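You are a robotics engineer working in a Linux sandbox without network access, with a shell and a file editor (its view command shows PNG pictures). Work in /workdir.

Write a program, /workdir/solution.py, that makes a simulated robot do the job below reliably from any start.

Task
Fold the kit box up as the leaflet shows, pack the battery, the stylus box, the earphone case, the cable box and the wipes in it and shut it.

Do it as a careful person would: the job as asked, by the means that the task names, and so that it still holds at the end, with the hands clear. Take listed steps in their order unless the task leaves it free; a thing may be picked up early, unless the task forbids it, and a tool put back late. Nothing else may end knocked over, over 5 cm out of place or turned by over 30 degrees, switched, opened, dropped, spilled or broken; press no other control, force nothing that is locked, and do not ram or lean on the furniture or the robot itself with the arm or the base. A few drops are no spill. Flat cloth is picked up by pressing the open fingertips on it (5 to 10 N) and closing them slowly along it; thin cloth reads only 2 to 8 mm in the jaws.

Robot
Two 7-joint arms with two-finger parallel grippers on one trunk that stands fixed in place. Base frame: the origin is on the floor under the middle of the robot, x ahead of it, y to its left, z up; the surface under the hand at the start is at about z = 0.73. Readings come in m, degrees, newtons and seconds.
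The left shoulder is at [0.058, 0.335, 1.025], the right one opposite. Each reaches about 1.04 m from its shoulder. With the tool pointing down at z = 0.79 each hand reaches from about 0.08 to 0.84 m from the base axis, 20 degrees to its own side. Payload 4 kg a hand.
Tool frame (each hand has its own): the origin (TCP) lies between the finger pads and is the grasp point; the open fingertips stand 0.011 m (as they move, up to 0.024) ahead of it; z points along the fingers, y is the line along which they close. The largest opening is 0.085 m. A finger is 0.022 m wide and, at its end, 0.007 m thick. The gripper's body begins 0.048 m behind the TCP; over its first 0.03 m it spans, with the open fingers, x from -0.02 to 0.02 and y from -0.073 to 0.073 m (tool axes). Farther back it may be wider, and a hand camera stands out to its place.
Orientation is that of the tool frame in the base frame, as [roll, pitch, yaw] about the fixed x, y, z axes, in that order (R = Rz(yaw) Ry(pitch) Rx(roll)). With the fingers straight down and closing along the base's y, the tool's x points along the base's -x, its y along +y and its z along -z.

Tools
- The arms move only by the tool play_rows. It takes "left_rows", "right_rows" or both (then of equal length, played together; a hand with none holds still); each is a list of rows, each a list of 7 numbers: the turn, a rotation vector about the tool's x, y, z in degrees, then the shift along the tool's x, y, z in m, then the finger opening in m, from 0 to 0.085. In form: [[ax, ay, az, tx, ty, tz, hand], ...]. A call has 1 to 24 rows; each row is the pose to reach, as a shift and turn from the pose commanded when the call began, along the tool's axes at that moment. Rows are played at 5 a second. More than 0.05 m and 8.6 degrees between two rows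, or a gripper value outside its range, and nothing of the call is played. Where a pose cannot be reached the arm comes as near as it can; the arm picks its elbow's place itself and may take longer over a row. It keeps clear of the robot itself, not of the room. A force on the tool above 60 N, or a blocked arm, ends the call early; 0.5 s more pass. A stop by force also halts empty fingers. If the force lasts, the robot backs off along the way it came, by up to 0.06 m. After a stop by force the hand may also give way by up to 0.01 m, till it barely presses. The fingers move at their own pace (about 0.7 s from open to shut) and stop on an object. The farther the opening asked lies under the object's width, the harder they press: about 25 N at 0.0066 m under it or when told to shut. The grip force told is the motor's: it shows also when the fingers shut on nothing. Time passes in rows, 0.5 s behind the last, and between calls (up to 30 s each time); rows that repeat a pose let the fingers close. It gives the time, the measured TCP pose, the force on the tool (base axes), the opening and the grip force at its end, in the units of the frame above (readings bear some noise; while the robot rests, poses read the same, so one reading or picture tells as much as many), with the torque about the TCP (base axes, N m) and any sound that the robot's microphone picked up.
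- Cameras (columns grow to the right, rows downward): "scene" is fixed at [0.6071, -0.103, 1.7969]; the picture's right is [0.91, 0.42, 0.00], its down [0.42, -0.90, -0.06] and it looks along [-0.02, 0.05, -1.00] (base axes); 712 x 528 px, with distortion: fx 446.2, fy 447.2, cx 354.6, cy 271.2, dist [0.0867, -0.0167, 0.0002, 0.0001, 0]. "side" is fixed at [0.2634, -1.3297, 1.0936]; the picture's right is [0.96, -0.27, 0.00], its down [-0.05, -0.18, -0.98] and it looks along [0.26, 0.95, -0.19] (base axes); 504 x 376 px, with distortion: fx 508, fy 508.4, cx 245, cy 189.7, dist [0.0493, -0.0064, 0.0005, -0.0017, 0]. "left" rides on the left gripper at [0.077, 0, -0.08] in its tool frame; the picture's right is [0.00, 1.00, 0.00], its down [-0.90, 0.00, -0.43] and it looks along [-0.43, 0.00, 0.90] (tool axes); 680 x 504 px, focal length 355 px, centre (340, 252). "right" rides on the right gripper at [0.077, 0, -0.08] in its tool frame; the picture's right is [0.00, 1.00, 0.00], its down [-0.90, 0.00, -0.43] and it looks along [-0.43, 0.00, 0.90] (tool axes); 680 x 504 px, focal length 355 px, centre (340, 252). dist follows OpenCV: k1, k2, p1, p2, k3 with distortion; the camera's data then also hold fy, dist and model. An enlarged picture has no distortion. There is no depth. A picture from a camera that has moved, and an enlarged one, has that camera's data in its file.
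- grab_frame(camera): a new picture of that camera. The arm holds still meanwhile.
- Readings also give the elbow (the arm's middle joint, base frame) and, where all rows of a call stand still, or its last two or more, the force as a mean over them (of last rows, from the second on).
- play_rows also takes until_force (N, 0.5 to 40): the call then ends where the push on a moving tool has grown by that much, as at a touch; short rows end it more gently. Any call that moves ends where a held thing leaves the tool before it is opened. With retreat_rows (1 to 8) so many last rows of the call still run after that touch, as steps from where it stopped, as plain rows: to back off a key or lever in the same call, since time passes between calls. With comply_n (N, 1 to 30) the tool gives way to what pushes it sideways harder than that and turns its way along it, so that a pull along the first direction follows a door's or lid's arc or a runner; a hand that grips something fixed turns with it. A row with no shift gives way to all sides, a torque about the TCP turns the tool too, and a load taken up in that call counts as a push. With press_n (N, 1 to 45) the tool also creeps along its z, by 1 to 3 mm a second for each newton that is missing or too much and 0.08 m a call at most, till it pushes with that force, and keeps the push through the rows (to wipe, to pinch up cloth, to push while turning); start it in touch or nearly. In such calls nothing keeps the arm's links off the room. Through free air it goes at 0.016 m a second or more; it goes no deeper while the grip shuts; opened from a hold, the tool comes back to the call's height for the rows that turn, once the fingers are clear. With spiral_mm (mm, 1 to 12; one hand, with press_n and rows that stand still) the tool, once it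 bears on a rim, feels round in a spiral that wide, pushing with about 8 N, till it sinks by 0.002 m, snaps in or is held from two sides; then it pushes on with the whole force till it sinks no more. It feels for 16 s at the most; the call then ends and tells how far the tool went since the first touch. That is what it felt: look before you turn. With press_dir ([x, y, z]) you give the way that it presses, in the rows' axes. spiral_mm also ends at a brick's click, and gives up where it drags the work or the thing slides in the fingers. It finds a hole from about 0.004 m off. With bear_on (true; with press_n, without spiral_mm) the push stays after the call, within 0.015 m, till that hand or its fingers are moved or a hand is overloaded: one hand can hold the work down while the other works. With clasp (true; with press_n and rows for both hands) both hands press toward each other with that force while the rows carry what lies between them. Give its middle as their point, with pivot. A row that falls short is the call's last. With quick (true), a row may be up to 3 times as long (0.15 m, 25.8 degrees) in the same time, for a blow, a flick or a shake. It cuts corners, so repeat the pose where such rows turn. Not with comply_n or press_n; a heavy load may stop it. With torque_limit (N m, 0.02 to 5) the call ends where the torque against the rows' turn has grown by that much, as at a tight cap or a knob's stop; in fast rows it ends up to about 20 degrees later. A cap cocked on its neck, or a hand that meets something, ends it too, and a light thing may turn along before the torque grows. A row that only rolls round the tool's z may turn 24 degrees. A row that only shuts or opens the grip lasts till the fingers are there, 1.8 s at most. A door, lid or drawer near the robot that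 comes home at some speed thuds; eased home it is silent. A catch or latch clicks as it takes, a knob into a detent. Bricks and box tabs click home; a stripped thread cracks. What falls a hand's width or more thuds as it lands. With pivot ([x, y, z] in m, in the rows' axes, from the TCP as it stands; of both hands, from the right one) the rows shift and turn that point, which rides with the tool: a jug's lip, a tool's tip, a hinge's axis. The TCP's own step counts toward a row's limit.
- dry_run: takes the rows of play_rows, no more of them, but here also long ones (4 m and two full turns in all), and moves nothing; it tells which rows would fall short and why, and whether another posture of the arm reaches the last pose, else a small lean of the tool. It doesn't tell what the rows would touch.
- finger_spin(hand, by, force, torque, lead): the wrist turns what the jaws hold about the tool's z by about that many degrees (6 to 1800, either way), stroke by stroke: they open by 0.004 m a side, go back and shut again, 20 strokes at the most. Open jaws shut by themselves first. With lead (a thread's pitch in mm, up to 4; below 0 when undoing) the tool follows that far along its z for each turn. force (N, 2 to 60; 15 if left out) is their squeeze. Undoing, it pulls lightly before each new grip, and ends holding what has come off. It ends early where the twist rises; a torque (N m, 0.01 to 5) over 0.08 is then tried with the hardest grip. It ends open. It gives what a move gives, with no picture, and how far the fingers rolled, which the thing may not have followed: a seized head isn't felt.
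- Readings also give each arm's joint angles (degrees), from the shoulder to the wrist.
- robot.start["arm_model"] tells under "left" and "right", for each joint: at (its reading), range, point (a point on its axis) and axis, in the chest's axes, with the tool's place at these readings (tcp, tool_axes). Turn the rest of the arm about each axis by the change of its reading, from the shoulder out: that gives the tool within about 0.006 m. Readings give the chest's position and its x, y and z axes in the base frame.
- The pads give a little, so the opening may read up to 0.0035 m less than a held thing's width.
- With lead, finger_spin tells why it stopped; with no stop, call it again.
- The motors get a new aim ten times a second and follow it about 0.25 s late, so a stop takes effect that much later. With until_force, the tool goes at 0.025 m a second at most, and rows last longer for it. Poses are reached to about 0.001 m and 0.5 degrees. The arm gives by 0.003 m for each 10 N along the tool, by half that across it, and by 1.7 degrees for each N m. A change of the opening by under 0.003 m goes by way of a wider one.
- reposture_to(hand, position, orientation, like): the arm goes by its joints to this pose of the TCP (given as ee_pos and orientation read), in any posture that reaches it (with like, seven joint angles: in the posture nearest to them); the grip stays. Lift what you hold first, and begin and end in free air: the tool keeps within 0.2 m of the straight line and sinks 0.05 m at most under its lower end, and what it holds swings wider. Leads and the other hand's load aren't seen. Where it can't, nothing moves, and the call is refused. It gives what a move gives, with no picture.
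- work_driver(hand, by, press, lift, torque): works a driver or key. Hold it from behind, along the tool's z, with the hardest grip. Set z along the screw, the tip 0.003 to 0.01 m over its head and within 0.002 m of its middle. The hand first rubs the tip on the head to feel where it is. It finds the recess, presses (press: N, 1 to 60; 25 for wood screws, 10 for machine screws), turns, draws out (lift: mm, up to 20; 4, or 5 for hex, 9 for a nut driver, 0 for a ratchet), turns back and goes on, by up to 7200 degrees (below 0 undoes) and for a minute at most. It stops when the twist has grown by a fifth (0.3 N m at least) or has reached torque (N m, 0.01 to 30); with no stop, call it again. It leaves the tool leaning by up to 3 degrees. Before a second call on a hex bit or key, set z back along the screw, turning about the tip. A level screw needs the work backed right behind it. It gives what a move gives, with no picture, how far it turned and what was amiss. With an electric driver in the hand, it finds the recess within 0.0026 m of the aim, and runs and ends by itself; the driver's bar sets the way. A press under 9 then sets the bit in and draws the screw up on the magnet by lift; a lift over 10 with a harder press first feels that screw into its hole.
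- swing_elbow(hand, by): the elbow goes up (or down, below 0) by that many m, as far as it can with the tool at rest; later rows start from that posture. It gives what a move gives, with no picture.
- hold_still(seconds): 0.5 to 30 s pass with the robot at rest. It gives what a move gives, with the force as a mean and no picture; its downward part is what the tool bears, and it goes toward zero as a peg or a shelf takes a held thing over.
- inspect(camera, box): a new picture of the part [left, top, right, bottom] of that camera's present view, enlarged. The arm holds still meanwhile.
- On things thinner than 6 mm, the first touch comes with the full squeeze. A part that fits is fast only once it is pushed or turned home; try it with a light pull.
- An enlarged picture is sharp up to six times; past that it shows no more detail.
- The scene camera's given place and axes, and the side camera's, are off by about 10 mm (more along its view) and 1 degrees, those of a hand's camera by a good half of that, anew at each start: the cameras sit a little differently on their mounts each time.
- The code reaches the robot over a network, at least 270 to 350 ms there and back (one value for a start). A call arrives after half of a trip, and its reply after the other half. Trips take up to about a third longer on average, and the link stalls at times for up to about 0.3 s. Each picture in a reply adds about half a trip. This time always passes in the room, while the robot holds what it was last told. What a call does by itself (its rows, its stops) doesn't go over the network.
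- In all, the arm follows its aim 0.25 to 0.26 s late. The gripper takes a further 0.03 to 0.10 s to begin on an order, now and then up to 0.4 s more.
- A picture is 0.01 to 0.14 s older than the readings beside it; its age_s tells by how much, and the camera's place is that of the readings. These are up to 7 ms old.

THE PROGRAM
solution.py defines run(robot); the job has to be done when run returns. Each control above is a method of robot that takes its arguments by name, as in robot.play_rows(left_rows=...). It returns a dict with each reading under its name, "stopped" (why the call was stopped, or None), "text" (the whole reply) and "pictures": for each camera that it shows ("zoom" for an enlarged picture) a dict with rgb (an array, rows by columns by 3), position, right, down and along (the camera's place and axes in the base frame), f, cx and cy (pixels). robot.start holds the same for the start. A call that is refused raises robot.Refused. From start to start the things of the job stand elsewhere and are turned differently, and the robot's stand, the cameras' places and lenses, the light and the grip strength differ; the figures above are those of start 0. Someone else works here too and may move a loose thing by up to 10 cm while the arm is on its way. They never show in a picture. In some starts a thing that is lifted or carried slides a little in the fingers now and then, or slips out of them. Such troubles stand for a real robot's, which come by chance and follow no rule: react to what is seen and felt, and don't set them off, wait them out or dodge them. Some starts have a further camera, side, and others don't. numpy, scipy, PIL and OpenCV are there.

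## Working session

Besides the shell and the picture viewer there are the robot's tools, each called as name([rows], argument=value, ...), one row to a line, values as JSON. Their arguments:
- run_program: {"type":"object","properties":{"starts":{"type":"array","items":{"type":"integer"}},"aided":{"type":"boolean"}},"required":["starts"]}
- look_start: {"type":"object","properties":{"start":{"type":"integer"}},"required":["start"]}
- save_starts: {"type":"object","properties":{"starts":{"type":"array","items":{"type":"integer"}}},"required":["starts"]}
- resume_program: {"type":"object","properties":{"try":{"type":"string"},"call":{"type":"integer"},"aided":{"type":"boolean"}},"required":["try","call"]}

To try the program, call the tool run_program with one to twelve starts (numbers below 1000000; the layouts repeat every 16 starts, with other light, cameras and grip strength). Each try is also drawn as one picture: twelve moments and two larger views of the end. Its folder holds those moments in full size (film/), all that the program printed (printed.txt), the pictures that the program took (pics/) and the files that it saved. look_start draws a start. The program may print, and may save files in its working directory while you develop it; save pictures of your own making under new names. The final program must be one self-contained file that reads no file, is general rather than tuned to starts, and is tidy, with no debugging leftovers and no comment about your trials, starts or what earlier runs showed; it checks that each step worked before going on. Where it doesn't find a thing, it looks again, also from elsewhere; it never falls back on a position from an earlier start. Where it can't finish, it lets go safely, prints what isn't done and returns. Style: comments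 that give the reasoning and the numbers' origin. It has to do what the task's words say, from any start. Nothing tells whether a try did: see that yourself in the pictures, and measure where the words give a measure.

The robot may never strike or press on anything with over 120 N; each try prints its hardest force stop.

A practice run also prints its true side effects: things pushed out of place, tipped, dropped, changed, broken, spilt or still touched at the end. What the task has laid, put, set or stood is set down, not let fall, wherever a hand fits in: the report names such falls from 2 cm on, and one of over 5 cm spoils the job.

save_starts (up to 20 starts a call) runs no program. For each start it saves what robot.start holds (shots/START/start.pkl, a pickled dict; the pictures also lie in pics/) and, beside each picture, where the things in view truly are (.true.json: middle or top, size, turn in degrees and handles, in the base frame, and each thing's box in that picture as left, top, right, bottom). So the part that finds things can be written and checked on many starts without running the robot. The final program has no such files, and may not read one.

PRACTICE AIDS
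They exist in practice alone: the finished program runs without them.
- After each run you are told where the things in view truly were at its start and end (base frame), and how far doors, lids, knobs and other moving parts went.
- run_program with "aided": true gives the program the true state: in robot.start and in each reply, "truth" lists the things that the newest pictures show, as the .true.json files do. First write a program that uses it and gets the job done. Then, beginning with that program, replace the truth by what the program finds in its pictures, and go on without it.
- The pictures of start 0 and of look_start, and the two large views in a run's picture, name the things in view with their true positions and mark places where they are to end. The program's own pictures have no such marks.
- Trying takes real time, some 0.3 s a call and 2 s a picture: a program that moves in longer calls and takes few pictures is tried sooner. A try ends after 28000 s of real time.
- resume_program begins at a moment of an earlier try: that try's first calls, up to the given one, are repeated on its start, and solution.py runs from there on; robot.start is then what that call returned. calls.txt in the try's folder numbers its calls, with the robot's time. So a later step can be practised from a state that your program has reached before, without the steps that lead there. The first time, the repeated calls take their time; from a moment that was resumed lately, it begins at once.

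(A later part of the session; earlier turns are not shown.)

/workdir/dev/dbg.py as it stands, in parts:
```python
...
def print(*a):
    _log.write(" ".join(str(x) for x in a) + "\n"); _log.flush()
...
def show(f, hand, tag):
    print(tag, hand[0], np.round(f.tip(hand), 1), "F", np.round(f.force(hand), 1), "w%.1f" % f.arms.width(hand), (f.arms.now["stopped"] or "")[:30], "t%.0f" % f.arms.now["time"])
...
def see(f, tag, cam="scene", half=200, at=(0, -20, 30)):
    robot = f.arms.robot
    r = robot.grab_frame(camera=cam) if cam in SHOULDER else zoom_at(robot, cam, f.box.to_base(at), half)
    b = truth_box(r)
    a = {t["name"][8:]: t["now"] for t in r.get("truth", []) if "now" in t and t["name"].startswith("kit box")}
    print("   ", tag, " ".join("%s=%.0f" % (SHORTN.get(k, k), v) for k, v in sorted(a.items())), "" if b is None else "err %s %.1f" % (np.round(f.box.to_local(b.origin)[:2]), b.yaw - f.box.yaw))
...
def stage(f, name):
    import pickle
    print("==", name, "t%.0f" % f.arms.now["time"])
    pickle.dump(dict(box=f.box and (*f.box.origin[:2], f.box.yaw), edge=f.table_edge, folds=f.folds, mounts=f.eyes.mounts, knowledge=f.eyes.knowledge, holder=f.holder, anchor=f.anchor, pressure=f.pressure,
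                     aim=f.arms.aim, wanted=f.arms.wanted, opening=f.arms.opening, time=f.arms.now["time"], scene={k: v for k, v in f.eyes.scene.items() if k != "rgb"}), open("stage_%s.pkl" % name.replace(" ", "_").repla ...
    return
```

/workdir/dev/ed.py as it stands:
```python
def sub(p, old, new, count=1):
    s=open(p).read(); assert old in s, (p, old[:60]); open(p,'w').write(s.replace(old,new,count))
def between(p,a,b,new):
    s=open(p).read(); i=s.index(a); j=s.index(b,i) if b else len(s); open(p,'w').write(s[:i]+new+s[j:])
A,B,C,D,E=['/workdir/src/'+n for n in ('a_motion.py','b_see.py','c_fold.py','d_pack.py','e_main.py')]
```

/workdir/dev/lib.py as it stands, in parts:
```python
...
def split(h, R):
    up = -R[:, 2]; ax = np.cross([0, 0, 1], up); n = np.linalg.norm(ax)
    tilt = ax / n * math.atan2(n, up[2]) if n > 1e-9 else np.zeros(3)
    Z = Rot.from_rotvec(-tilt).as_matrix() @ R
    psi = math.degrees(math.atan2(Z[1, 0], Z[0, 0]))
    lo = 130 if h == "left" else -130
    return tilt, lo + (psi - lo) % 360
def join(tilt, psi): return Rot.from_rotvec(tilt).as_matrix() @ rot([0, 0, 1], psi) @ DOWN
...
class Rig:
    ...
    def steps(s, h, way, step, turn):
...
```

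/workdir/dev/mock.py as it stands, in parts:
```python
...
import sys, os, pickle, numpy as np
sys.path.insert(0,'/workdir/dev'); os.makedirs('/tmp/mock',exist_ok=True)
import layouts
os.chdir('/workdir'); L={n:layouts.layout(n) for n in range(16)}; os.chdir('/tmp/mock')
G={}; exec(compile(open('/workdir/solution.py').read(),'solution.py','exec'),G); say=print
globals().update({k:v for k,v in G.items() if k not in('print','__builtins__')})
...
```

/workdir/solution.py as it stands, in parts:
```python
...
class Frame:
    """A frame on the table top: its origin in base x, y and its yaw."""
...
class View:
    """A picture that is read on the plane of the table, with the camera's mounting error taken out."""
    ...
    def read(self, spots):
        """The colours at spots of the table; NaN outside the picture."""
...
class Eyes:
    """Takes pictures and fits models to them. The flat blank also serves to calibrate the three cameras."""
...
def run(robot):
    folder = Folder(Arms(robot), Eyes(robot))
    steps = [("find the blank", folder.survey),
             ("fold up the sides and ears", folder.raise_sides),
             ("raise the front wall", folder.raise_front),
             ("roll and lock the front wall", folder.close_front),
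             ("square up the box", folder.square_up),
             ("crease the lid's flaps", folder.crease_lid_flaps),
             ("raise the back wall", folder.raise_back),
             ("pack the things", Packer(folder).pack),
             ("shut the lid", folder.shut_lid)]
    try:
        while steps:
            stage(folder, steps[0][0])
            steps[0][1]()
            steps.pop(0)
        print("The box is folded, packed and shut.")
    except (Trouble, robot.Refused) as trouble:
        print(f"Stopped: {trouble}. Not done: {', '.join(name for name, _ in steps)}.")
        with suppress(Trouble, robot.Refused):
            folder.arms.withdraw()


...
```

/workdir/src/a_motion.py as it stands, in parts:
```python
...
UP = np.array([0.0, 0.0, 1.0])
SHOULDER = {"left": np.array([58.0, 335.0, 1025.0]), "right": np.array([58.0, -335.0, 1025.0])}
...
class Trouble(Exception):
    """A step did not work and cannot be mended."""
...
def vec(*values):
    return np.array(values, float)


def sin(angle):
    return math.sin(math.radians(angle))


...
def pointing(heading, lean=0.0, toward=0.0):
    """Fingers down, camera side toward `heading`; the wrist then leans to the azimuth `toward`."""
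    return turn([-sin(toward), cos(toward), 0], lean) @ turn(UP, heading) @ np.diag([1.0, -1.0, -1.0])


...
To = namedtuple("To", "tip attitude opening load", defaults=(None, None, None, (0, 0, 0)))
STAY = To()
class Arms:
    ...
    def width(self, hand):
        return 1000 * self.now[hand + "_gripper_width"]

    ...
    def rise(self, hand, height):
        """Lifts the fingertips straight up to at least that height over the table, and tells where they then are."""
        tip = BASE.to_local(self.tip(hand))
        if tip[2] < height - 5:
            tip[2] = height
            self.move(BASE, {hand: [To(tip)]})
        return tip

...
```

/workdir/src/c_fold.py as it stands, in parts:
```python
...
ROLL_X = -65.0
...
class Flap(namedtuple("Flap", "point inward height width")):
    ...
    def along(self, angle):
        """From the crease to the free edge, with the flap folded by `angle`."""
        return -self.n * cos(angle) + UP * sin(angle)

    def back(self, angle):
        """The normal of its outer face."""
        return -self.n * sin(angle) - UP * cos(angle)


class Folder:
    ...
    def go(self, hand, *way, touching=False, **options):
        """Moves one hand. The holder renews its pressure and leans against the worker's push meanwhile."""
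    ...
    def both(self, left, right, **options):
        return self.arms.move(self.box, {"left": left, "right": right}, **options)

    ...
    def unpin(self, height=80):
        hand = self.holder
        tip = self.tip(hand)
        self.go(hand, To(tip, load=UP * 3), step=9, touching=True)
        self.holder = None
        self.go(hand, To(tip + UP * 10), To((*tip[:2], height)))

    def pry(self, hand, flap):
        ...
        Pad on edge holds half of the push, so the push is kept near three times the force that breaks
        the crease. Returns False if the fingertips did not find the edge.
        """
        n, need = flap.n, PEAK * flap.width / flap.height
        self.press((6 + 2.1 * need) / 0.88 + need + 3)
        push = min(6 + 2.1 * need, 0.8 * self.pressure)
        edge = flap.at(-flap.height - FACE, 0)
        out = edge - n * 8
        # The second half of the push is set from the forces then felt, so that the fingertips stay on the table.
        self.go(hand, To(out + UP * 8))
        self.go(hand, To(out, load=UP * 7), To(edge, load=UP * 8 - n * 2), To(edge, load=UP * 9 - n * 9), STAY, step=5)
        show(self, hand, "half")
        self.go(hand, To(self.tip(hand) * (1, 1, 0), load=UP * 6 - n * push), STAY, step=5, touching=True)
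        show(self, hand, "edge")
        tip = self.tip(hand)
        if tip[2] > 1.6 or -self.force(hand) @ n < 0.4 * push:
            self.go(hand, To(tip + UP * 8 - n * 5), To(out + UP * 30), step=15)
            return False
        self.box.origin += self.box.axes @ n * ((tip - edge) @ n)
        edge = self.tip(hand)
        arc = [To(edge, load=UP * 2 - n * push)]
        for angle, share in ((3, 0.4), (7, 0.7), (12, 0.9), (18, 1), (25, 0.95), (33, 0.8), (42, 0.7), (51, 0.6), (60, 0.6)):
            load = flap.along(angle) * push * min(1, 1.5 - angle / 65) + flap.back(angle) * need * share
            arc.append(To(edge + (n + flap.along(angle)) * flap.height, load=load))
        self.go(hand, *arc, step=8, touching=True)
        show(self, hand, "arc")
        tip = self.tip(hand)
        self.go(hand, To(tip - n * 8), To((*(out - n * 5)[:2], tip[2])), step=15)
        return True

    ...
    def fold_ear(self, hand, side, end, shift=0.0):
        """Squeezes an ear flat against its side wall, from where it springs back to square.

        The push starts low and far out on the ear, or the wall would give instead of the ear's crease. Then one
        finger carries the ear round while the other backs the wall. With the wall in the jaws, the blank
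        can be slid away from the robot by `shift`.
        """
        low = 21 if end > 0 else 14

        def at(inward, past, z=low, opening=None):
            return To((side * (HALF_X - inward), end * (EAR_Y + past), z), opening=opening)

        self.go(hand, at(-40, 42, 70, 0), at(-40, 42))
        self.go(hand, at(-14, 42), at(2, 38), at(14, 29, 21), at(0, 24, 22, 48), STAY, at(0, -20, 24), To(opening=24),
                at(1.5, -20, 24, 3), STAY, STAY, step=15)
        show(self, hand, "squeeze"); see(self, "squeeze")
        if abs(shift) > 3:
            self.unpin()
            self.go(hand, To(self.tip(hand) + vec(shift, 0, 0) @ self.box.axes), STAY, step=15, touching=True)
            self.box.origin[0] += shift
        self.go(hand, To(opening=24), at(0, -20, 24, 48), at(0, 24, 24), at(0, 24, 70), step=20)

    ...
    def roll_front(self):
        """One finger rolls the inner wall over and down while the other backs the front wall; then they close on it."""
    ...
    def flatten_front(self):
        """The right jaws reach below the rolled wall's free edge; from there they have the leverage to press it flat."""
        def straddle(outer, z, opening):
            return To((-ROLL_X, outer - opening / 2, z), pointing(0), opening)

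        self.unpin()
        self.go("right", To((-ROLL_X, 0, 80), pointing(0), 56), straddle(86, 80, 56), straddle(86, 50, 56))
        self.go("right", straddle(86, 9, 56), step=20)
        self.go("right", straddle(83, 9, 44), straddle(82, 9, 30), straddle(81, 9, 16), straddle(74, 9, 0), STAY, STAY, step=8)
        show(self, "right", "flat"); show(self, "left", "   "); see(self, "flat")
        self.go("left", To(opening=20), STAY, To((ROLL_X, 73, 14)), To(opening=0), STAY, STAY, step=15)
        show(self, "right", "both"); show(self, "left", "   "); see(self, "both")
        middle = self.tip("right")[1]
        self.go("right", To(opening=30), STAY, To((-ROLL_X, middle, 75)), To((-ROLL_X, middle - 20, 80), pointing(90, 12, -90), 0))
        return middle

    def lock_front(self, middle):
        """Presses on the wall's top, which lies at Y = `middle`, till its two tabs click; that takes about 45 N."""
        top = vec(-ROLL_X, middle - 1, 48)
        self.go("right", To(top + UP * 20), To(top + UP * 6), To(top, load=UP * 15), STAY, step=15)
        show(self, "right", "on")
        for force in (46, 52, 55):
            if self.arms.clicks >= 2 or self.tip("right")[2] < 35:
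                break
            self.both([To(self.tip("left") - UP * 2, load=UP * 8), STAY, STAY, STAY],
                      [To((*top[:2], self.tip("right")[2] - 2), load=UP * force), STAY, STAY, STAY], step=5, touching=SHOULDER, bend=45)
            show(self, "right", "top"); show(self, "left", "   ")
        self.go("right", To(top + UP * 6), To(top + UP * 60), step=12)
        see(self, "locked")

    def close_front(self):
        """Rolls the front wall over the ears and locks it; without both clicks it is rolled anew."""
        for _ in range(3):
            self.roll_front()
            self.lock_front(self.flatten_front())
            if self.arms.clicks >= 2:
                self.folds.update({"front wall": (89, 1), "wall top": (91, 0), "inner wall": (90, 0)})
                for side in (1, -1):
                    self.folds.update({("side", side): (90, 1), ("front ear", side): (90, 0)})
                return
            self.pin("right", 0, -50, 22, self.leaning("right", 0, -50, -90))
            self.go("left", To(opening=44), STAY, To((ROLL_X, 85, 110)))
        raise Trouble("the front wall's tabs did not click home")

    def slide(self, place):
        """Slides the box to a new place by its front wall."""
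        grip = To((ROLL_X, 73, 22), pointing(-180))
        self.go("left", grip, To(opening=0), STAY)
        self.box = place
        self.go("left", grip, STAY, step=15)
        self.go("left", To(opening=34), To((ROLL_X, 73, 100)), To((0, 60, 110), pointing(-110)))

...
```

```bash
cd /workdir && for d in runs/034_start{19,20,21,23} runs/038_start{18,19,20,21,23,25,30,31}; do echo == $d; grep -E "^(half|edge|arc) r \[ *-1[4-7]" $d/log.txt | head -12; done; for s in 19 20 21; do echo; tail -12 runs/038_start$s/log.txt | cut -c1-160; done
```

```text
== runs/034_start19
half r [-166.1   -0.5    0.2] F [-8.5  1.5  0.2] w0.0  t42
edge r [-165.8   -0.5   -0.2] F [-13.9   0.2   5.7] w0.0  t43
arc r [-147.5   -0.7   36.3] F [-9.1  0.2  6.2] w0.0  t46
half r [-153.7 -200.4   -0. ] F [-6.5 -0.5  1.3] w0.0  t287
edge r [-153.1 -200.4   -0.3] F [-15.1   0.    6.9] w0.0  t289
== runs/034_start20
half r [-166.6    1.     2. ] F [-12.6   2.7   0.7] w0.0  t43
edge r [-166.3    0.9   -0.3] F [-12.9   0.1   8.4] w0.0  t44
arc r [-147.4    0.8   37. ] F [-9.7 -0.9  7.8] w0.0  t47
half r [-147.2 -201.4    2.6] F [-0.8  0.1  1.4] w0.2  t274
edge r [-140.3 -201.7    2.6] F [-5.5  1.   9.4] w0.2  t276
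half r [-148.9 -200.5    2.7] F [-1.1 -0.1  2.9] w0.2  t294
half r [-148.3 -199.9    2.5] F [-0.2 -0.2  1.5] w0.2  t322
half r [-146.6 -201.6    4. ] F [-0.1 -0.   0. ] w0.2  t353
== runs/034_start21
half r [-162.    -0.2    4.1] F [-0.2  0.7  0.5] w0.1  t103
edge r [-154.4   -0.7    2.5] F [-4.7 -0.3  9.9] w0.1  t104
half r [-166.8    0.2   -0.1] F [-8.9 -1.5  4.1] w0.1  t123
edge r [-165.9    0.2   -0.2] F [-14.4  -1.2   2.4] w0.1  t124
arc r [-148.9    0.    35.8] F [-12.4   1.   10. ] w0.1  t127
half r [-148.7 -199.9    4. ] F [-0.2  0.1 -0.2] w0.1  t298
edge r [-141.6 -199.1    2.4] F [-6.  -0.7 10.2] w0.1  t300
half r [-147.8 -200.8    4.3] F [ 0.4 -0.1  0.2] w0.1  t318
half r [-148.8 -199.8    2.6] F [-3.4 -0.9  3.1] w0.1  t349
half r [-152.6 -200.5    0.2] F [-5.5  2.1 -0.6] w0.1  t380
edge r [-152.1 -200.5   -0.1] F [-15.7  -1.6  12.5] w0.1  t382
== runs/034_start23
half r [-166.6   -0.     0.2] F [-9.3  0.7 -0.3] w0.2  t40
edge r [-166.1   -0.1   -0. ] F [-14.9   0.9   9.1] w0.2  t42
arc r [-145.7   -0.3   38.4] F [-7.6 -1.9  5.4] w0.2  t45
half r [-146.6 -200.5    3.2] F [-0.2  0.8  0. ] w0.0  t277
half r [-146.8 -201.1    5.8] F [-0.2  0.6  0. ] w0.0  t297
half r [-146.2 -199.6    5.7] F [ 0.  -0.7 -0.4] w0.0  t326
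half r [-146.4 -199.8    4.7] F [ 0.8 -0.7  0.6] w0.0  t355
== runs/038_start18
half r [-169.     0.9   -0.5] F [-6.7  0.9 11.1] w0.0  t42
edge r [-165.5    1.1    1.9] F [-14.6   0.5   0.5] w0.0  t43
half r [-167.8    0.7   -0.6] F [-6.1  0.6 11. ] w0.0  t60
edge r [-165.2    0.6    1.6] F [-13.7   1.6   0.4] w0.0  t61
arc r [-148.4    0.8   36.9] F [-9.5 -3.3  5.2] w0.0  t64
half r [-158.  -199.7   -0.5] F [-7.2  1.  10.8] w0.0  t350
edge r [-153.3 -199.8    1.7] F [-10.5   0.9   0.3] w0.0  t352
half r [-156.5 -199.6   -0.5] F [-3.7 -1.4  7.6] w0.0  t368
edge r [-152.4 -200.2    1.1] F [-12.3   2.5  -1.2] w0.0  t370
arc r [-141.9 -199.8   27.2] F [-11.2  -2.4   6.2] w0.0  t373
== runs/038_start19
half r [-168.1   -0.7   -0.4] F [-7.8 -0.3 14.8] w0.0  t42
edge r [-165.8   -0.9    4. ] F [-16.7   2.4   0.4] w0.0  t43
half r [-168.5    0.4   -0.5] F [-8.2  0.7 14. ] w0.0  t60
edge r [-165.1    0.4    3.8] F [-15.4   0.1   0.5] w0.0  t61
half r [-168.    -0.8   -0.5] F [-7.9 -0.  13.3] w0.0  t90
edge r [-165.1   -0.9    2.7] F [-15.8   2.   -0.4] w0.0  t92
half r [-167.5   -0.3   -0.5] F [-8.4  1.1 14.3] w0.0  t120
edge r [-165.1   -0.5    2.8] F [-16.9   0.9  -0.4] w0.0  t122
== runs/038_start20
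half r [-166.7   -2.5   -0.3] F [-7.4 -0.3 13. ] w0.0  t43
edge r [-165.    -2.4    0.7] F [-15.1   0.6  -0.4] w0.0  t45
arc r [-149.    -2.6   36.2] F [-9.7  0.5  7.4] w0.0  t48
half r [-156.  -202.4   -0.2] F [-7.  -0.3 12.5] w0.0  t299
edge r [-152.8 -203.1    2.3] F [-13.    1.6   0.6] w0.0  t300
half r [-158.  -201.3   -0.1] F [-7.6  1.1 14.3] w0.0  t317
edge r [-153.  -201.7    3.5] F [-13.5  -1.   -0.1] w0.0  t319
half r [-155.2 -202.4   -0.3] F [-7.6 -0.5 12.7] w0.0  t344
edge r [-153.1 -203.4    2.7] F [-13.4   1.1  -1. ] w0.0  t346
half r [-155.2 -200.8   -0.3] F [-4.7  0.3 13. ] w0.0  t373
edge r [-152.2 -202.4    3. ] F [-14.2  -0.6  -1.4] w0.0  t375
== runs/038_start21
half r [-169.6   -1.2   -0.1] F [-9.5 -1.6 18.9] w0.2  t103
edge r [-165.1   -1.8    4.4] F [-15.2   2.    0.6] w0.2  t105
half r [-166.9   -0.2   -0.3] F [-6.9  0.8 11.5] w0.2  t122
edge r [-165.6   -0.3    1.6] F [-14.5   1.8  -0.5] w0.2  t124
half r [-166.9   -2.    -0.1] F [-6.6 -0.2 11. ] w0.2  t153
edge r [-165.3   -2.1    1.3] F [-15.6  -0.3  -0.1] w0.2  t155
arc r [-149.2   -2.1   35.5] F [-10.9  -0.5   7.1] w0.2  t158
half r [-157.  -200.2   -0.2] F [-10.1   1.7  18.7] w0.2  t342
edge r [-151.3 -199.8    6.2] F [-11.5  -1.1  -1.4] w0.2  t343
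half r [-159.2 -200.4   -0.3] F [-10.9  -0.2  20.3] w0.2  t361
edge r [-151.7 -201.2    7. ] F [-11.3   1.7  -1.4] w0.2  t363
half r [-158.2 -201.    -0.2] F [-8.9 -0.4 15.6] w0.2  t390
== runs/038_start23
half r [-168.1   -1.8   -0.3] F [-8.9  0.1 15.5] w0.2  t39
edge r [-166.1   -1.7    2.1] F [-16.6   1.3   0.1] w0.2  t41
half r [-168.4   -2.6   -0.2] F [-8.5  0.3 15.4] w0.2  t57
edge r [-166.    -2.5    2.2] F [-15.7  -1.6  -0.3] w0.2  t59
half r [-169.2   -2.1   -0.2] F [-10.    0.6  17.8] w0.2  t88
edge r [-165.9   -2.4    3.5] F [-14.7  -1.6   0.3] w0.2  t90
half r [-168.1   -2.    -0.2] F [-8.1 -0.8 14.2] w0.2  t119
edge r [-166.1   -2.3    1.4] F [-16.7   2.3   0.5] w0.2  t120
arc r [-148.1   -2.3   37.1] F [-7.4 -0.7  5.4] w0.2  t123
== runs/038_start25
half r [-167.7    1.    -0.1] F [-9.9 -1.4 13.7] w0.0  t43
edge r [-166.     1.1    0.3] F [-14.6   1.2  -0.1] w0.0  t44
arc r [-146.9    0.9   37.7] F [-9.4  1.8  7.2] w0.0  t47
half r [-155.9 -200.2   -0.3] F [-8.2 -0.6 15. ] w0.0  t293
edge r [-153.5 -202.     2.8] F [-12.8  -0.   -1.1] w0.0  t295
half r [-154.6 -199.5   -0.2] F [-6.8  0.2 12.9] w0.0  t313
edge r [-152.  -200.2    2.4] F [-12.9   0.3   0.6] w0.0  t315
half r [-153.7 -199.4   -0.3] F [-5.1 -1.2  9.4] w0.0  t342
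edge r [-152.2 -201.6    0.9] F [-12.1  -0.1   0.3] w0.0  t344
arc r [-142.5 -202.5   27.3] F [-10.4  -2.    5. ] w0.0  t347
== runs/038_start30
half r [-168.4    0.6   -0.2] F [-9.6  0.8 11.5] w0.2  t104
edge r [-167.6    0.4   -0.3] F [-13.7  -0.9   3.1] w0.2  t106
arc r [-145.7    0.5   38.2] F [-8.7  0.4  7.6] w0.2  t108
half r [-155.8 -198.6   -0.2] F [-7.9 -0.6 14.3] w0.0  t287
edge r [-152.9 -199.     0.7] F [-14.3   0.6   0.1] w0.0  t288
arc r [-142.  -199.5   28.5] F [-7.5 -0.9  3.7] w0.0  t291
== runs/038_start31
half r [-167.8    0.2   -0.3] F [-8.2  0.1 12.9] w0.0  t102
edge r [-165.6   -0.     1.5] F [-16.3   1.7  -0.2] w0.0  t104
arc r [-148.4   -0.1   36.7] F [-9.1 -0.2  5.8] w0.0  t107
half r [-155.1 -201.3   -0.2] F [-4.7  1.2  8.8] w0.1  t289
edge r [-153.  -202.3    1.1] F [-14.3   0.8   0.2] w0.1  t291
arc r [-142.8 -202.4   26.7] F [-11.7  -2.9   6.5] w0.1  t294

half r [-168.    -0.8   -0.5] F [-7.9 -0.  13.3] w0.0  t90
edge r [-165.1   -0.9    2.7] F [-15.8   2.   -0.4] w0.0  t92
crease r [-94.4   0.2  11.3] F [-0.3  0.1  0.3] w0.0  t98
  # stands 1.00
  # measure 673.29 0.00 0.35 -0.53 0.06
     measured err [0.3 0.6] -0.2 at [ 402. -209.] 14.4
pin l [39.1 -1.   2.4] F [-0.1  0.3 18.6] w0.0  t116
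half r [-167.5   -0.3   -0.5] F [-8.4  1.1 14.3] w0.0  t120
edge r [-165.1   -0.5    2.8] F [-16.9   0.9  -0.4] w0.0  t122
crease r [-95.4   0.2  12.1] F [-0.1 -1.  -0.3] w0.0  t128
  # stands 1.00
Stopped: a flap could not be folded up. Not done: fold up the sides and ears, raise the front wall, roll and lock the front wall, square up the box, crease the 

half r [-155.2 -202.4   -0.3] F [-7.6 -0.5 12.7] w0.0  t344
edge r [-153.1 -203.4    2.7] F [-13.4   1.1  -1. ] w0.0  t346
crease r [ -98.  -202.1    2.4] F [ 2.  -0.5 12. ] w0.0  t352
  # stands 1.00
  # measure 209.21 0.00 -1.16 0.04 0.22
     measured err [-0.1 -0.2] 1.1 at [493. -78.] -0.2
pin l [  45.1 -178.6    2.3] F [-1.7  2.5 13.6] w0.1  t369
half r [-155.2 -200.8   -0.3] F [-4.7  0.3 13. ] w0.0  t373
edge r [-152.2 -202.4    3. ] F [-14.2  -0.6  -1.4] w0.0  t375
crease r [ -99.  -200.9    2.3] F [ 1.  -0.9 13.3] w0.0  t381
  # stands 1.00
Stopped: a flap could not be folded up. Not done: crease the lid's flaps, raise the back wall, pack the things, shut the lid.

half r [-158.2 -201.    -0.2] F [-8.9 -0.4 15.6] w0.2  t390
edge r [-151.9 -201.     4. ] F [-12.9   2.1   0.5] w0.2  t392
crease r [ -98.1 -201.6    2.4] F [ 1.9 -0.8 13.6] w0.2  t398
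  # stands 1.00
  # measure 217.32 0.00 -0.11 -0.06 0.04
     measured err [0.2 0. ] 12.0 at [ 474. -127.] -0.2
pin l [  43.9 -176.7    2.3] F [-3.6  3.  19.8] w0.0  t415
half r [-157.8 -199.9   -0.4] F [-8.5 -0.8 15.8] w0.2  t419
edge r [-152.3 -200.5    4. ] F [-12.5   2.2   0.4] w0.2  t421
crease r [ -99.4 -200.8    2.2] F [ 0.4  0.7 15.1] w0.2  t427
  # stands 1.00
Stopped: a flap could not be folded up. Not done: crease the lid's flaps, raise the back wall, pack the things, shut the lid.
```

```bash
cd /workdir && for s in 18 20 21 23 25 30 31; do echo == $s; sed -E 's/ [A-Z]+=-?0\b//g' runs/038_start$s/log.txt | sed -n '/^flat/,/square up/p' | cut -c1-170 | head -22; done
```

```text
== 18
flat r [64.2 74.1  8.5] F [ 0.2 -0.3 -0.5] w9.2  t269
    l [-70.3  74.7  21.2] F [0.1 0.2 3.7] w9.3  t269
    flat FW=90 IW=109 LBE=93 LFE=90 LS=88 RBE=101 RFE=90 RS=88 WT=71 err [-4.  1.] -0.1
both r [64.3 74.2  8.5] F [ 0.1 -0.   0.6] w9.2  t272
    l [-65.1  74.4  12.3] F [-0.3  0.3  0.2] w9.3  t272
    both FW=90 IW=109 LBE=93 LFE=90 LS=88 RBE=101 RFE=90 RS=88 WT=71 err [-3.  0.] -0.1
on r [62.9 73.8 47.5] F [-0.6 -0.7 21.8] w0.0  t279
SOUND click, click
top r [63.1 73.4 44.7] F [-3.4 -1.5 55.6] w0.0  t282
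    l [-65.2  74.4  10.2] F [ 1.3 -1.7  7.5] w9.3  t282
    locked FW=90 IW=86 LBE=93 LFE=90 LS=90 RBE=101 RFE=90 RS=90 WT=94 err [-3.  0.] -0.1
== square up the box t284
== 20
flat r [65.3 72.6  8. ] F [ 2.1 -1.8 -0.4] w9.1  t214
    l [-68.1  71.4  23. ] F [-1.1  1.9  4.7] w9.4  t214
    flat FW=91 IW=122 LBE=94 LFE=90 LS=88 RBE=101 RFE=90 RS=88 WT=57 err [-3. -2.] 0.2
both r [64.4 73.1  9.2] F [-2.1  1.1  0.8] w9.1  t218
    l [-63.1  73.3  13.3] F [ 1.8 -0.1  0.5] w9.4  t218
    both FW=91 IW=121 LBE=94 LFE=90 LS=88 RBE=101 RFE=90 RS=88 WT=59 err [-4. -1.] -0.1
on r [64.2 70.9 47.5] F [-0.1 -2.  22.4] w0.0  t226
SOUND click, click
top r [64.3 70.5 45.2] F [ 0.4 -3.2 49.5] w0.0  t228
    l [-63.7  73.6   9.8] F [0.7 0.1 5.4] w9.4  t228
    locked FW=90 IW=99 LBE=94 LFE=90 LS=89 RBE=101 RFE=90 RS=89 WT=82 err [-5.  0.] 0.2
== square up the box t231
== 21
flat r [65.8 71.9  8.5] F [-0.2  0.5  0.4] w9.1  t266
    l [-67.6  73.2  24.4] F [-0.6  0.1  7.3] w9.0  t266
    flat FW=91 IW=122 LBE=101 LFE=90 LS=88 RBE=93 RFE=90 RS=88 WT=57 err [-4. -1.] -0.7
both r [65.5 72.3  9. ] F [-1.5  2.1  0.3] w9.1  t270
    l [-63.8  73.2  12.1] F [ 0.7 -2.6 -0.1] w9.0  t270
    both FW=91 IW=121 LBE=101 LFE=90 LS=88 RBE=93 RFE=90 RS=88 WT=58 err [-4. -1.] -0.7
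on r [63.4 71.4 47.9] F [-2.5 -0.7 19.4] w0.2  t278
SOUND click, click
top r [63.4 71.2 45.4] F [-1.8 -0.7 51.5] w0.2  t280
    l [-63.7  74.8   8.6] F [ 1.1 -1.7  3.7] w9.0  t280
    locked FW=90 IW=99 LBE=101 LFE=90 LS=89 RBE=93 RFE=90 RS=89 WT=82 err [-3.  1.] 0.1
== square up the box t283
== 23
flat r [65.3 71.4  7.6] F [-0.3 -2.8 -0.5] w9.0  t289
    l [-67.7  71.4  27.3] F [-1.1  4.  10.7] w8.8  t289
    flat FW=91 IW=123 LBE=92 LFE=90 LS=88 RBE=101 RFE=90 RS=88 WT=56 err [-1. -2.] 0.3
both r [64.8 72.8  7.4] F [-0.4 -0.9  0.8] w9.0  t293
    l [-65.3  72.9  14.2] F [0.5 1.5 1.4] w9.3  t293
    both FW=91 IW=122 LBE=92 LFE=90 LS=88 RBE=101 RFE=90 RS=88 WT=57 err [-2. -1.] 0.0
on r [63.8 70.5 47.9] F [-1.8 -1.5 22.3] w0.0  t300
top r [64.  71.1 47.2] F [-2.7 -3.6 53.6] w0.0  t302
    l [-65.4  73.2  13.7] F [ 0.5  0.  12.6] w9.3  t302
top r [64.  70.8 47. ] F [-2.7 -2.  58.3] w0.0  t304
    l [-65.3  73.1  13.6] F [-1.6  2.4  9.3] w9.3  t304
STOP stopped in row 2 (right hand): the force on the tool passed its limit at 61 N (the readings are from after the stop); the commanded pose is now the measured one
top r [65.  71.  47.8] F [-1.6 -2.3  5.5] w0.0 stopped in row 2 (right hand): t305
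    l [-64.3  73.7  13.5] F [ 0.3  1.8 -0.1] w9.3 stopped in row 2 (right hand): t305
    locked FW=90 IW=118 LBE=92 LFE=90 LS=88 RBE=101 RFE=90 RS=88 WT=62 err [-1.  0.] 0.0
pin r [ -0.  -50.3   2.1] F [ 2.5  0.5 28.1] w0.0  t312
over l [-67.   72.5  43.5] F [-1.7  4.6 17.4] w36.7  t320
half l [-67.1  72.1  41.7] F [-3.7 18.4 41.4] w33.9  t322
most l [-67.2  76.5  41.8] F [-7.2 17.  50.7] w26.0  t324
shut l [-67.1  76.6  41.9] F [-7.9 17.  44.8] w26.0  t325
    rolled FW=44 IW=66 LBE=92 LS=90 RBE=101 RFE=96 RS=90 WT=59 err [-1.  1.] 0.0
flat r [66.1 70.7 19.2] F [-4.2 -8.7 21.6] w25.3  t337
== 25
flat r [67.6 71.6  6. ] F [ 1.7 -3.1 -0.4] w13.7  t216
    l [-65.8  71.9  29.2] F [-2.2  5.8 12.8] w10.3  t216
    flat FW=91 IW=125 LBE=95 LFE=90 LS=88 RBE=100 RFE=90 RS=88 WT=54 err [ 1. -1.] 0.5
both r [66.8 74.3  9.4] F [ 0.3 -2.1  0. ] w9.1  t220
    l [-62.9  73.3  15.1] F [-0.9  2.8  0.1] w9.3  t220
    both FW=91 IW=121 LBE=95 LFE=90 LS=88 RBE=100 RFE=90 RS=88 WT=58 err [-0. -0.] 0.5
on r [64.5 74.  49.3] F [ 0.2 -0.9 18.9] w0.0  t227
top r [64.2 74.3 48. ] F [-1.3  0.8 46.2] w0.0  t230
    l [-64.5  72.8  10.9] F [ 3.2 -0.1  4.7] w9.3  t230
top r [64.2 74.  47.4] F [-1.7 -0.5 56.9] w0.0  t231
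    l [-64.4  72.8  10.4] F [-0.8  2.   9.6] w9.3  t231
top r [64.2 73.7 46.4] F [-2.1  0.  55.3] w0.0  t233
    l [-64.4  72.6   9.4] F [-0.9 -0.3  7.3] w9.3  t233
SOUND click, click
    locked FW=90 IW=100 LBE=95 LFE=90 LS=89 RBE=100 RFE=90 RS=89 WT=80 err [-3. -1.] -0.3
== square up the box t236
== 30
flat r [65.8 74.4  8.1] F [-0.7 -2.4  0.4] w9.1  t214
    l [-65.   73.1  24.8] F [0.8 3.1 7.6] w9.4  t214
    flat FW=91 IW=122 LBE=101 LFE=90 LS=88 RBE=93 RFE=90 RS=88 WT=57 err [3. 0.] 0.6
both r [66.6 73.8  8.7] F [-0.6 -3.4  0.2] w9.1  t218
    l [-64.1  72.7  13. ] F [ 1.1  2.6 -0.7] w9.4  t218
    both FW=91 IW=121 LBE=101 LFE=90 LS=88 RBE=93 RFE=90 RS=88 WT=58 err [3. 0.] 0.6
on r [63.1 74.3 48.8] F [-1.7 -1.1 16.7] w0.0  t225
SOUND click, click
top r [63.1 73.9 46.2] F [-5.  -1.1 47.8] w0.0  t228
    l [-64.1  72.7  10.6] F [ 4.4 -2.4  4.3] w9.4  t228
    locked FW=90 IW=100 LBE=101 LFE=90 LS=89 RBE=93 RFE=90 RS=89 WT=81 err [ 2. -1.] -0.2
== square up the box t231
== 31
flat r [67.3 72.9  9.4] F [ 2.2 -1.7  0. ] w9.1  t214
    l [-66.9  72.1  24.4] F [-1.4  4.1  8.6] w9.4  t214
    flat FW=91 IW=122 LBE=101 LFE=90 LS=88 RBE=94 RFE=90 RS=88 WT=57 err [ 1. -1.] 0.3
both r [66.9 72.8  9.5] F [ 2.3 -0.1 -0.5] w9.1  t218
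    l [-63.5  72.7  14.2] F [-0.9  1.   2.5] w9.4  t218
    both FW=91 IW=121 LBE=101 LFE=90 LS=88 RBE=94 RFE=90 RS=88 WT=58 err [-0. -1.] 0.3
on r [64.5 71.3 48.1] F [-0.3 -1.5 15. ] w0.1  t226
SOUND click, click
top r [64.6 70.5 45.6] F [ 2.1 -2.5 49.3] w0.1  t228
    l [-63.2  72.9  11.9] F [ 1.1 -0.5  8. ] w9.4  t228
    locked FW=90 IW=100 LBE=101 LFE=90 LS=89 RBE=94 RFE=90 RS=89 WT=80 err [-0. -1.] 0.3
== square up the box t231
```

```bash
cd /workdir && cat > /tmp/e.py <<'EOF'
import sys; sys.path.insert(0,'/workdir/dev')
from ed import *
between(C, '        # The second half of the push', '        self.go(hand, *arc, step=8', '''        self.go(hand, To(out + UP * 8))
        self.go(hand, To(out, load=UP * 7), To(edge, load=UP * 8 - n * 2), To(edge, load=UP * 10 - n * 0.85 * push), STAY, step=5)
        show(self, hand, "half")
        # The forces now felt set the push exactly and ease the fingertips off the table; the edge may start to rise.
        self.go(hand, To(self.tip(hand) * (1, 1, 0), load=UP * 8 - n * push), STAY, step=5, touching=True)
        show(self, hand, "edge")
        tip, felt = self.tip(hand), self.force(hand)
        # Fingertips that slide on the table or on top of the card meet no more than friction.
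        if -felt @ n - 0.5 * felt[2] < 0.3 * push:
            self.go(hand, To(tip + UP * 8 - n * 5), To(out + UP * 30), step=15)
            return False
        self.box.origin += self.box.axes @ n * ((tip - edge) @ n)
        edge, arc = self.tip(hand) * (1, 1, 0), []
        for angle, share in ((0, -0.4), (3, 0.4), (7, 0.7), (12, 0.9), (18, 1), (25, 0.95), (33, 0.8), (42, 0.7), (51, 0.6), (60, 0.6)):
            load = flap.along(angle) * push * min(1, 1.5 - angle / 65) + flap.back(angle) * need * share
            if flap.height * sin(angle) > tip[2] - 1:
                arc.append(To(edge + (n + flap.along(angle)) * flap.height, load=load))
''')
sub(C, '''        self.unpin()
        self.go("right", To((-ROLL_X, 0, 80), pointing(0), 56)''', '''        self.go("right", To((-ROLL_X, 0, 80), pointing(0), 56)''')
between(C, '    def lock_front', '    def slide', '''    def lock_front(self, middle):
        """Presses on the wall's top, which lies at Y = `middle`, till its two tabs click; that takes about 45 N.

        The top still slopes, so a push inward adds to the moment that levels it. The left jaws ease their grip,
        to let the inner wall slide, and draw it down.
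        """
        top = vec(-ROLL_X, middle - 1, 48)
        self.both([To(opening=self.arms.width("left") - 3)], [To(top + UP * 20), To(top + UP * 6), To(top, load=UP * 15), STAY], step=15)
        show(self, "right", "on"); show(self, "left", "   ")
        for force in (44, 50, 53):
            if self.arms.clicks >= 2 or self.tip("right")[2] < 35:
                break
            self.both([To(self.tip("left") - UP * 2, load=UP * 12), STAY, STAY, STAY],
                      [To(self.tip("right") - UP * 2, load=(0, 9, force)), STAY, STAY, STAY], step=5, touching=SHOULDER, bend=45)
            show(self, "right", "top"); show(self, "left", "   "); see(self, "top")
        self.both([To(self.tip("left"))], [To(top + UP * 6), To(top + UP * 60)], step=12)
        see(self, "locked")

    def close_front(self):
        """Rolls the front wall over the ears and locks it; without both clicks it is flattened and pressed anew."""
        self.roll_front()
        self.unpin()
        for _ in range(4):
            self.lock_front(self.flatten_front())
            if self.arms.clicks >= 2:
                self.folds.update({"front wall": (89, 1), "wall top": (91, 0), "inner wall": (90, 0)})
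                for side in (1, -1):
                    self.folds.update({("side", side): (90, 1), ("front ear", side): (90, 0)})
                return
        raise Trouble("the front wall's tabs did not click home")

''')
EOF
python3 /tmp/e.py; cat dev/e13.py dev/e12.py dev/e11.py; cat dev/t13.py; ls runs/038_start23; grep -n "" runs/038_start23/calls.txt | sed -n '1,3p'; grep -n "==" runs/038_start23/log.txt; awk '{print}' runs/038_start23/calls.txt | grep -E " 2[5-9][0-9]\.[0-9]" | head -40 | cut -c1-120
```

```text
def job(robot):
    f = resume(robot, 399, "left"); arms = f.arms
    arms.wanted = {"left": arms.pose("left")[1], "right": f.box.axes @ pointing(0)}
    f.fold_flap("right", Flap((0, LID_END), (0, 1), TUCK, 210), 105); see(f, "flap", at=(0, -130, 20))
    f.unpin(); f.go("left", To((-20, 0, 110)))
    f.measure()
    f.raise_back()
    f.go("left", To((0, 110, 130), pointing(-90)), To((0, 130, 130), pointing(0)), To((0, 130, 130), pointing(80)))
    f.measure()
    f.shut_lid()
    robot.hold_still(seconds=5); see(f, "later")
def job(robot):
    f = resume(robot, 399); arms = f.arms
    arms.wanted = {h: arms.pose(h)[1] for h in SHOULDER}
    f.go("left", To((0, 110, 130), pointing(-90)), To((0, 130, 130), pointing(0)), To((0, 130, 130), pointing(80)))
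    f.shut_lid()
    see(f, "side", cam="side") if "side" in robot.start["pictures"] else None
    robot.hold_still(seconds=5); see(f, "later")
def job(robot):
    f = resume(robot, 399); arms = f.arms
    arms.wanted = {"left": arms.pose("left")[1], "right": f.box.axes @ pointing(0)}
    f.go("right", To((0, -305, 10)), To((50, -325, 60)))
    f.holder, f.anchor = "left", arms.tip("left"); f.press(20)
    f.crease("right", Flap((50, LID_END), (0, 1), TUCK, 210), 172, 12, 2); see(f, "flap", at=(0, -130, 20))
    f.unpin(); f.go("left", To((-20, 0, 110)))
    f.measure()
    f.raise_back(); f.shut_lid()
    see(f, "side", cam="side") if "side" in robot.start["pictures"] else None
    robot.hold_still(seconds=5); see(f, "later")
from S import *
import os
out=[]
for n in sorted(int(d) for d in os.listdir('/workdir/shots'))[int(sys.argv[1])::2]:
    s,T=shot(n); b=T['kit box']; e=Eyes(type('R',(),{'start':s})); m=box_model({})
    vs=[e.view(c,s['pictures'][c]) for c in Eyes.CAMERAS]
    sc,f=vs[0].search(m,vec(500,-120),vec(280,330),range(-48,49,3)); f,sup0=e.fit(m,f,vs[:1],(12,5)); f,sup=e.fit(m,f,vs,(30,12,5,3),calibrate=True)
    z=np.abs(e.mounts.ravel()/vec(10,10,20,1,1,1,*[6,6,6,.6,.6,.6]*2)).max()
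    out.append('%d:%.2f/%.0f e%.0f z%.1f s%.2f'%(n,sc,sup0,np.linalg.norm(f.origin[:2]-1000*np.array(b['centre'][:2])),z,max(v.spill(m,f) for v in vs)))
print(' | '.join(out))
calls.txt
film
film.png
joints.txt
log.txt
pics
printed.txt
solution.py
stage_find_the_blank.pkl
stage_fold_up_the_sides_and_ears.pkl
stage_raise_the_front_wall.pkl
stage_roll_and_lock_the_front_wall.pkl
1:1 8.9 s reposture_to
2:2 18.5 s reposture_to
3:3 18.9 s grab_frame
1:== find the blank t0
7:== fold up the sides and ears t18
57:== raise the front wall t224
71:== roll and lock the front wall t266
130 250.4 s play_rows
131 254.9 s play_rows
132 256.9 s play_rows
133 257.3 s grab_frame
134 258.9 s play_rows
135 261.1 s play_rows
136 263.9 s play_rows
137 264.3 s inspect
138 266.1 s play_rows
139 268.5 s play_rows
140 271.6 s play_rows
141 274.0 s play_rows
142 276.1 s play_rows
143 277.6 s play_rows
144 278.0 s inspect
145 279.6 s play_rows
146 281.1 s play_rows
147 284.9 s play_rows
148 286.9 s play_rows
149 289.0 s play_rows
150 289.3 s inspect
151 293.0 s play_rows
152 293.4 s inspect
153 297.8 s play_rows
154 299.9 s play_rows
```

```bash
cd /workdir && cat > dev/res.py <<'EOF'
"""usage: res.py runs/NNN_startK stage_prefix nsteps -> builds solution.py that resumes at that stage"""
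import sys, glob, pickle, base64, re
d, pre, n = sys.argv[1], sys.argv[2], int(sys.argv[3])
p = [f for f in glob.glob(d + '/stage_*.pkl') if pre in f][0]
st = pickle.load(open(p, 'rb'))
calls = [l.split() for l in open(d + '/calls.txt') if l[0].isdigit()]
call = min(calls, key=lambda c: abs(float(c[1]) - st['time']))
print(p, 'time', st['time'], 'call', call)
src = ''.join(open(f).read() for f in sorted(glob.glob('/workdir/src/*.py'))) + open('/workdir/dev/dbg.py').read()
name = p.split('stage_')[1][:-4]
src = src.replace('    try:\n        while steps:', '''    steps = restore(folder, steps)
    try:
        while steps:''').replace('Eyes(robot))', 'Eyes.__new__(Eyes))')
src += '''
def restore(f, steps):
    import pickle, base64
    st = pickle.loads(base64.b64decode(%r))
    robot = f.arms.robot; e = f.eyes; e.robot = robot
    e.mounts, e.knowledge = st["mounts"], st["knowledge"]
    e.scene = robot.grab_frame(camera="scene")["pictures"]["scene"]
    e.greys = st.get("greys") or {c: View(c, e.scene if c == "scene" else robot.grab_frame(camera=c)["pictures"][c], np.zeros(6)).grey for c in Eyes.CAMERAS}
    f.box, f.table_edge, f.folds = Frame(*st["box"]), st["edge"], st["folds"]
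    f.holder, f.anchor, f.pressure = st["holder"], st["anchor"], st["pressure"]
    f.arms.aim, f.arms.wanted, f.arms.opening = st["aim"], st["wanted"], st["opening"]
    names = [s[0].replace(" ", "_").replace("'", "") for s in steps]
    i = names.index(%r)
    f.arms.clicks = 2 if i > 3 else 0
    return steps[i:i + %d]
''' % (base64.b64encode(open(p, 'rb').read()).decode(), name, n)
open('/workdir/solution.py', 'w').write(src)
EOF
sed -i 's/mounts=f.eyes.mounts, /greys=f.eyes.greys, mounts=f.eyes.mounts, /' dev/dbg.py
python3 dev/res.py runs/038_start23 roll 3
```

```text
runs/038_start23/stage_roll_and_lock_the_front_wall.pkl time 266.1 call ['138', '266.1', 's', 'play_rows']
```

resume_program(try="038_start23", call=138, aided=true)

```text
start 23: the program ran to its end; ended at 436 s after 93 calls; force stops 0; side effects: none; picture: runs/039_start23/film.png
truly, at the start (base frame, m): kit box middle [0.423, -0.123, 0.731], turned 175.0 degrees; battery middle [0.353, 0.128, 0.739], turned -79.0 degrees; kit box inside top [0.422, -0.125, 0.733], turned 175.0 degrees; stylus box middle [0.347, 0.208, 0.738], turned -82.0 degrees; earphone case middle [0.479, 0.169, 0.739], turned 175.0 degrees; cable box middle [0.476, 0.266, 0.739], turned 133.0 degrees; wipes middle [0.605, 0.241, 0.738], turned -160.0 degrees; castor body middle [0.474, 0.368, 0.757], turned -90.0 degrees; body rest middle [0.48, 0.368, 0.745], turned -90.0 degrees; grey castor wheel middle [0.333, 0.392, 0.739], turned -90.0 degrees; kit box left side middle [0.561, -0.134, 0.731], turned to 0.0 degrees (shut 90.0, open 0.0); grey castor wheel middle [0.333, 0.308, 0.739], turned -90.0 degrees; castor stem middle [0.333, 0.465, 0.758], turned -90.0 degrees; kit box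 left back ear middle [0.553, -0.232, 0.731], turned to 0.0 degrees (shut 90.0, open 0.0); kit box left front ear middle [0.569, -0.033, 0.731], turned to -0.0 degrees (shut 90.0, open 0.0); kit box back wall middle [0.415, -0.222, 0.731], turned to -0.0 degrees (shut 90.0, open 0.0)
truly, at the end (base frame, m): kit box middle [0.455, -0.076, 0.732], turned 180.0 degrees; battery middle [0.353, 0.128, 0.739], turned -79.0 degrees; kit box inside top [0.455, -0.077, 0.733], turned 180.0 degrees; stylus box middle [0.347, 0.208, 0.738], turned -82.0 degrees; earphone case middle [0.479, 0.169, 0.739], turned 175.0 degrees; cable box middle [0.476, 0.266, 0.739], turned 133.0 degrees; wipes middle [0.605, 0.241, 0.738], turned -160.0 degrees; kit box lid flap middle [0.453, -0.349, 0.748], turned to 62.1 degrees (shut 90.0, open 0.0); kit box lid middle [0.453, -0.269, 0.732], turned to 0.0 degrees (shut 90.0, open 0.0); kit box back wall middle [0.454, -0.175, 0.732], turned to -0.0 degrees (shut 90.0, open 0.0); kit box right back ear middle [0.363, -0.143, 0.754], turned to 100.7 degrees (shut 90.0, open 0.0); kit box left lid wing middle [0.563, -0.273, 0.749], turned to 96.1 degrees (shut 90.0, open 0.0); kit box right lid wing middle [0.324, -0.271, 0.732], turned to 0.4 degrees (shut 90.0, open 0.0); kit box left back ear middle [0.545, -0.149, 0.754], turned to 92.3 degrees (shut 90.0, open 0.0); kit box right side middle [0.338, -0.075, 0.754], turned to 89.6 degrees (shut 90.0, open 0.0); folded green t-shirt middle [0.439, -0.587, 0.761], turned -89.0 degrees
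truly, parts that move: kit box left side turns from 90 (shut) to 0 (open) degrees: 0 at the start, 0 to 147.2 on the way, 89.6 at the end; kit box left back ear turns from 90 (shut) to 0 (open) degrees: 0 at the start, -28 to 172 on the way, 92.3 at the end; kit box left front ear turns from 90 (shut) to 0 (open) degrees: -0 at the start, -28 to 172 on the way, 89.6 at the end; kit box back wall turns from 90 (shut) to 0 (open) degrees: -0 at the start, -0.1 to 1.6 on the way, -0 at the end; kit box lid turns from 90 (shut) to 0 (open) degrees: 0 at the start, -0.3 to 0.1 on the way, 0 at the end; kit box right back ear turns from 90 (shut) to 0 (open) degrees: 0 at the start, -28.2 to 172 on the way, 100.7 at the end; kit box right lid wing turns from 90 (shut) to 0 (open) degrees: 0 at the start, 0 to 0.4 on the way, 0.4 at the end; kit box front wall turns from 90 (shut) to 0 (open) degrees: -0 at the start, -0.1 to 92.4 on the way, 89.4 at the end
```

```bash
cd /workdir && dev/last 70
```

```text
== runs/039_start23
== roll and lock the front wall t266
over l [-65.1  69.4  39.1] F [ 2.7 -1.1  7.1] w36.3  t274
half l [-65.1  64.9  33.5] F [ 0.6  2.8 18.2] w35.0  t276
most l [-65.2  69.7  32.7] F [-3.1  3.9 28. ] w22.3  t278
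shut l [-65.   71.5  31.6] F [-2.7  3.2 21.3] w19.5  t280
    rolled FW=90 IW=126 LBE=92 RBE=101 RFE=90 RS=86 WT=23 err [-0.  3.] -0.5
flat r [65.4 72.   8.4] F [-0.2 -3.3  0.3] w9.1  t292
    l [-67.7  71.9  27.2] F [-2.4  4.3 11.8] w8.9  t292
    flat FW=91 IW=123 LBE=92 LFE=90 LS=88 RBE=101 RFE=90 RS=88 WT=56 err [-2. -2.] 0.3
both r [64.7 72.9  8.4] F [-0.7  0.4  0.5] w9.1  t296
    l [-64.8  72.8  13.7] F [ 0.4  0.  -0.4] w9.2  t296
    both FW=91 IW=122 LBE=92 LFE=90 LS=88 RBE=101 RFE=90 RS=88 WT=57 err [-3. -1.] 0.0
on r [64.  70.2 48. ] F [-1.7 -1.6 18.4] w0.0  t303
    l [-65.   73.   13.6] F [ 0.7  0.2 -0.1] w9.2  t303
SOUND click, click
top r [64.2 68.2 43.4] F [ 3.   4.9 47.2] w0.0  t306
    l [-64.9  72.8   9.4] F [ 0.8 -1.6  8.9] w9.5  t306
    top FW=90 IW=87 LBE=92 LFE=90 LS=90 RBE=101 RFE=90 RS=90 WT=94 err [-3.  0.] 0.0
    locked FW=90 IW=87 LBE=92 LFE=90 LS=90 RBE=101 RFE=90 RS=90 WT=94 err [-2. -2.] 0.0
== square up the box t310
== crease the lid's flaps t320
  # measure 252.66 0.00 -2.76 -1.25 -0.01
     measured err [-0.1  0.1] 0.0 at [456. -81.] -0.0
pin l [ -44.8 -180.1    2.4] F [ 0.4  1.3 13.7] w0.2  t328
half r [ 153.7 -200.7   -0.1] F [13.9 -0.5 11.8] w0.0  t333
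edge r [ 153.2 -200.6   -0.1] F [16.5 -0.1  7.9] w0.0  t334
arc r [ 138.6 -201.    30.4] F [ 8.9 -0.8  4.9] w0.0  t337
crease r [  97.3 -201.     5. ] F [ 7.   0.  16.5] w0.0  t343
  # stands 0.00
    wing LBE=92 LW=96 LS=90 RBE=101 RS=90 err [2. 0.] -0.3
  # measure 205.45 0.00 2.37 -0.66 -0.41
     measured err [0.2 0.4] 0.1 at [457. -79.] -0.4
pin l [  45.2 -180.8    2.5] F [-1.1  1.8 13.8] w0.2  t363
half r [-152.7 -201.3   -0.2] F [-7.1  0.4 12.8] w0.0  t367
edge r [-140.6 -201.9    2.9] F [0.1 0.9 0.9] w0.0  t370
  # measure 206.58 0.00 0.64 -0.27 -0.03
     measured err [-0.3 -0.1] 0.2 at [456. -79.] -0.4
pin l [  44.9 -181.1    2.2] F [-0.6  3.9 14.3] w0.2  t384
half r [-152.4 -202.2   -0.2] F [-6.9  0.5 12.5] w0.0  t388
edge r [-141.1 -201.3    2.9] F [-0.2  0.4  0.6] w0.0  t390
crease r [ -99.8 -200.6    2.4] F [ 0.8 -0.6 16.7] w0.0  t395
  # stands 0.00
    wing LBE=92 LW=96 LS=90 RBE=101 RS=90 err [-0. -2.] 0.2
  # measure 196.16 0.09 0.15 -1.04 0.06
     measured err [-0.2 -0.4] 0.1 at [455. -78.] -0.4
pin l [ -10.1 -172.4    2.3] F [ 1.6  1.5 13. ] w0.2  t415
half r [  -2.4 -306.4   -0.5] F [ -0.3 -18.6  16.3] w0.0  t419
edge r [  -2.2 -305.3   -0.3] F [ -1.3 -23.5   2.4] w0.0  t421
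arc r [  -2.2 -292.    30.2] F [  3.1 -11.7   9.1] w0.0  t424
crease r [  -2.1 -265.2   22.2] F [ 0.1 -4.3  0.3] w0.0  t429
  # stands 0.00
    flap LBE=92 LW=96 LS=90 TF=62 RBE=101 RS=90 err [-1. -2.] 0.1
The box is folded, packed and shut.
```

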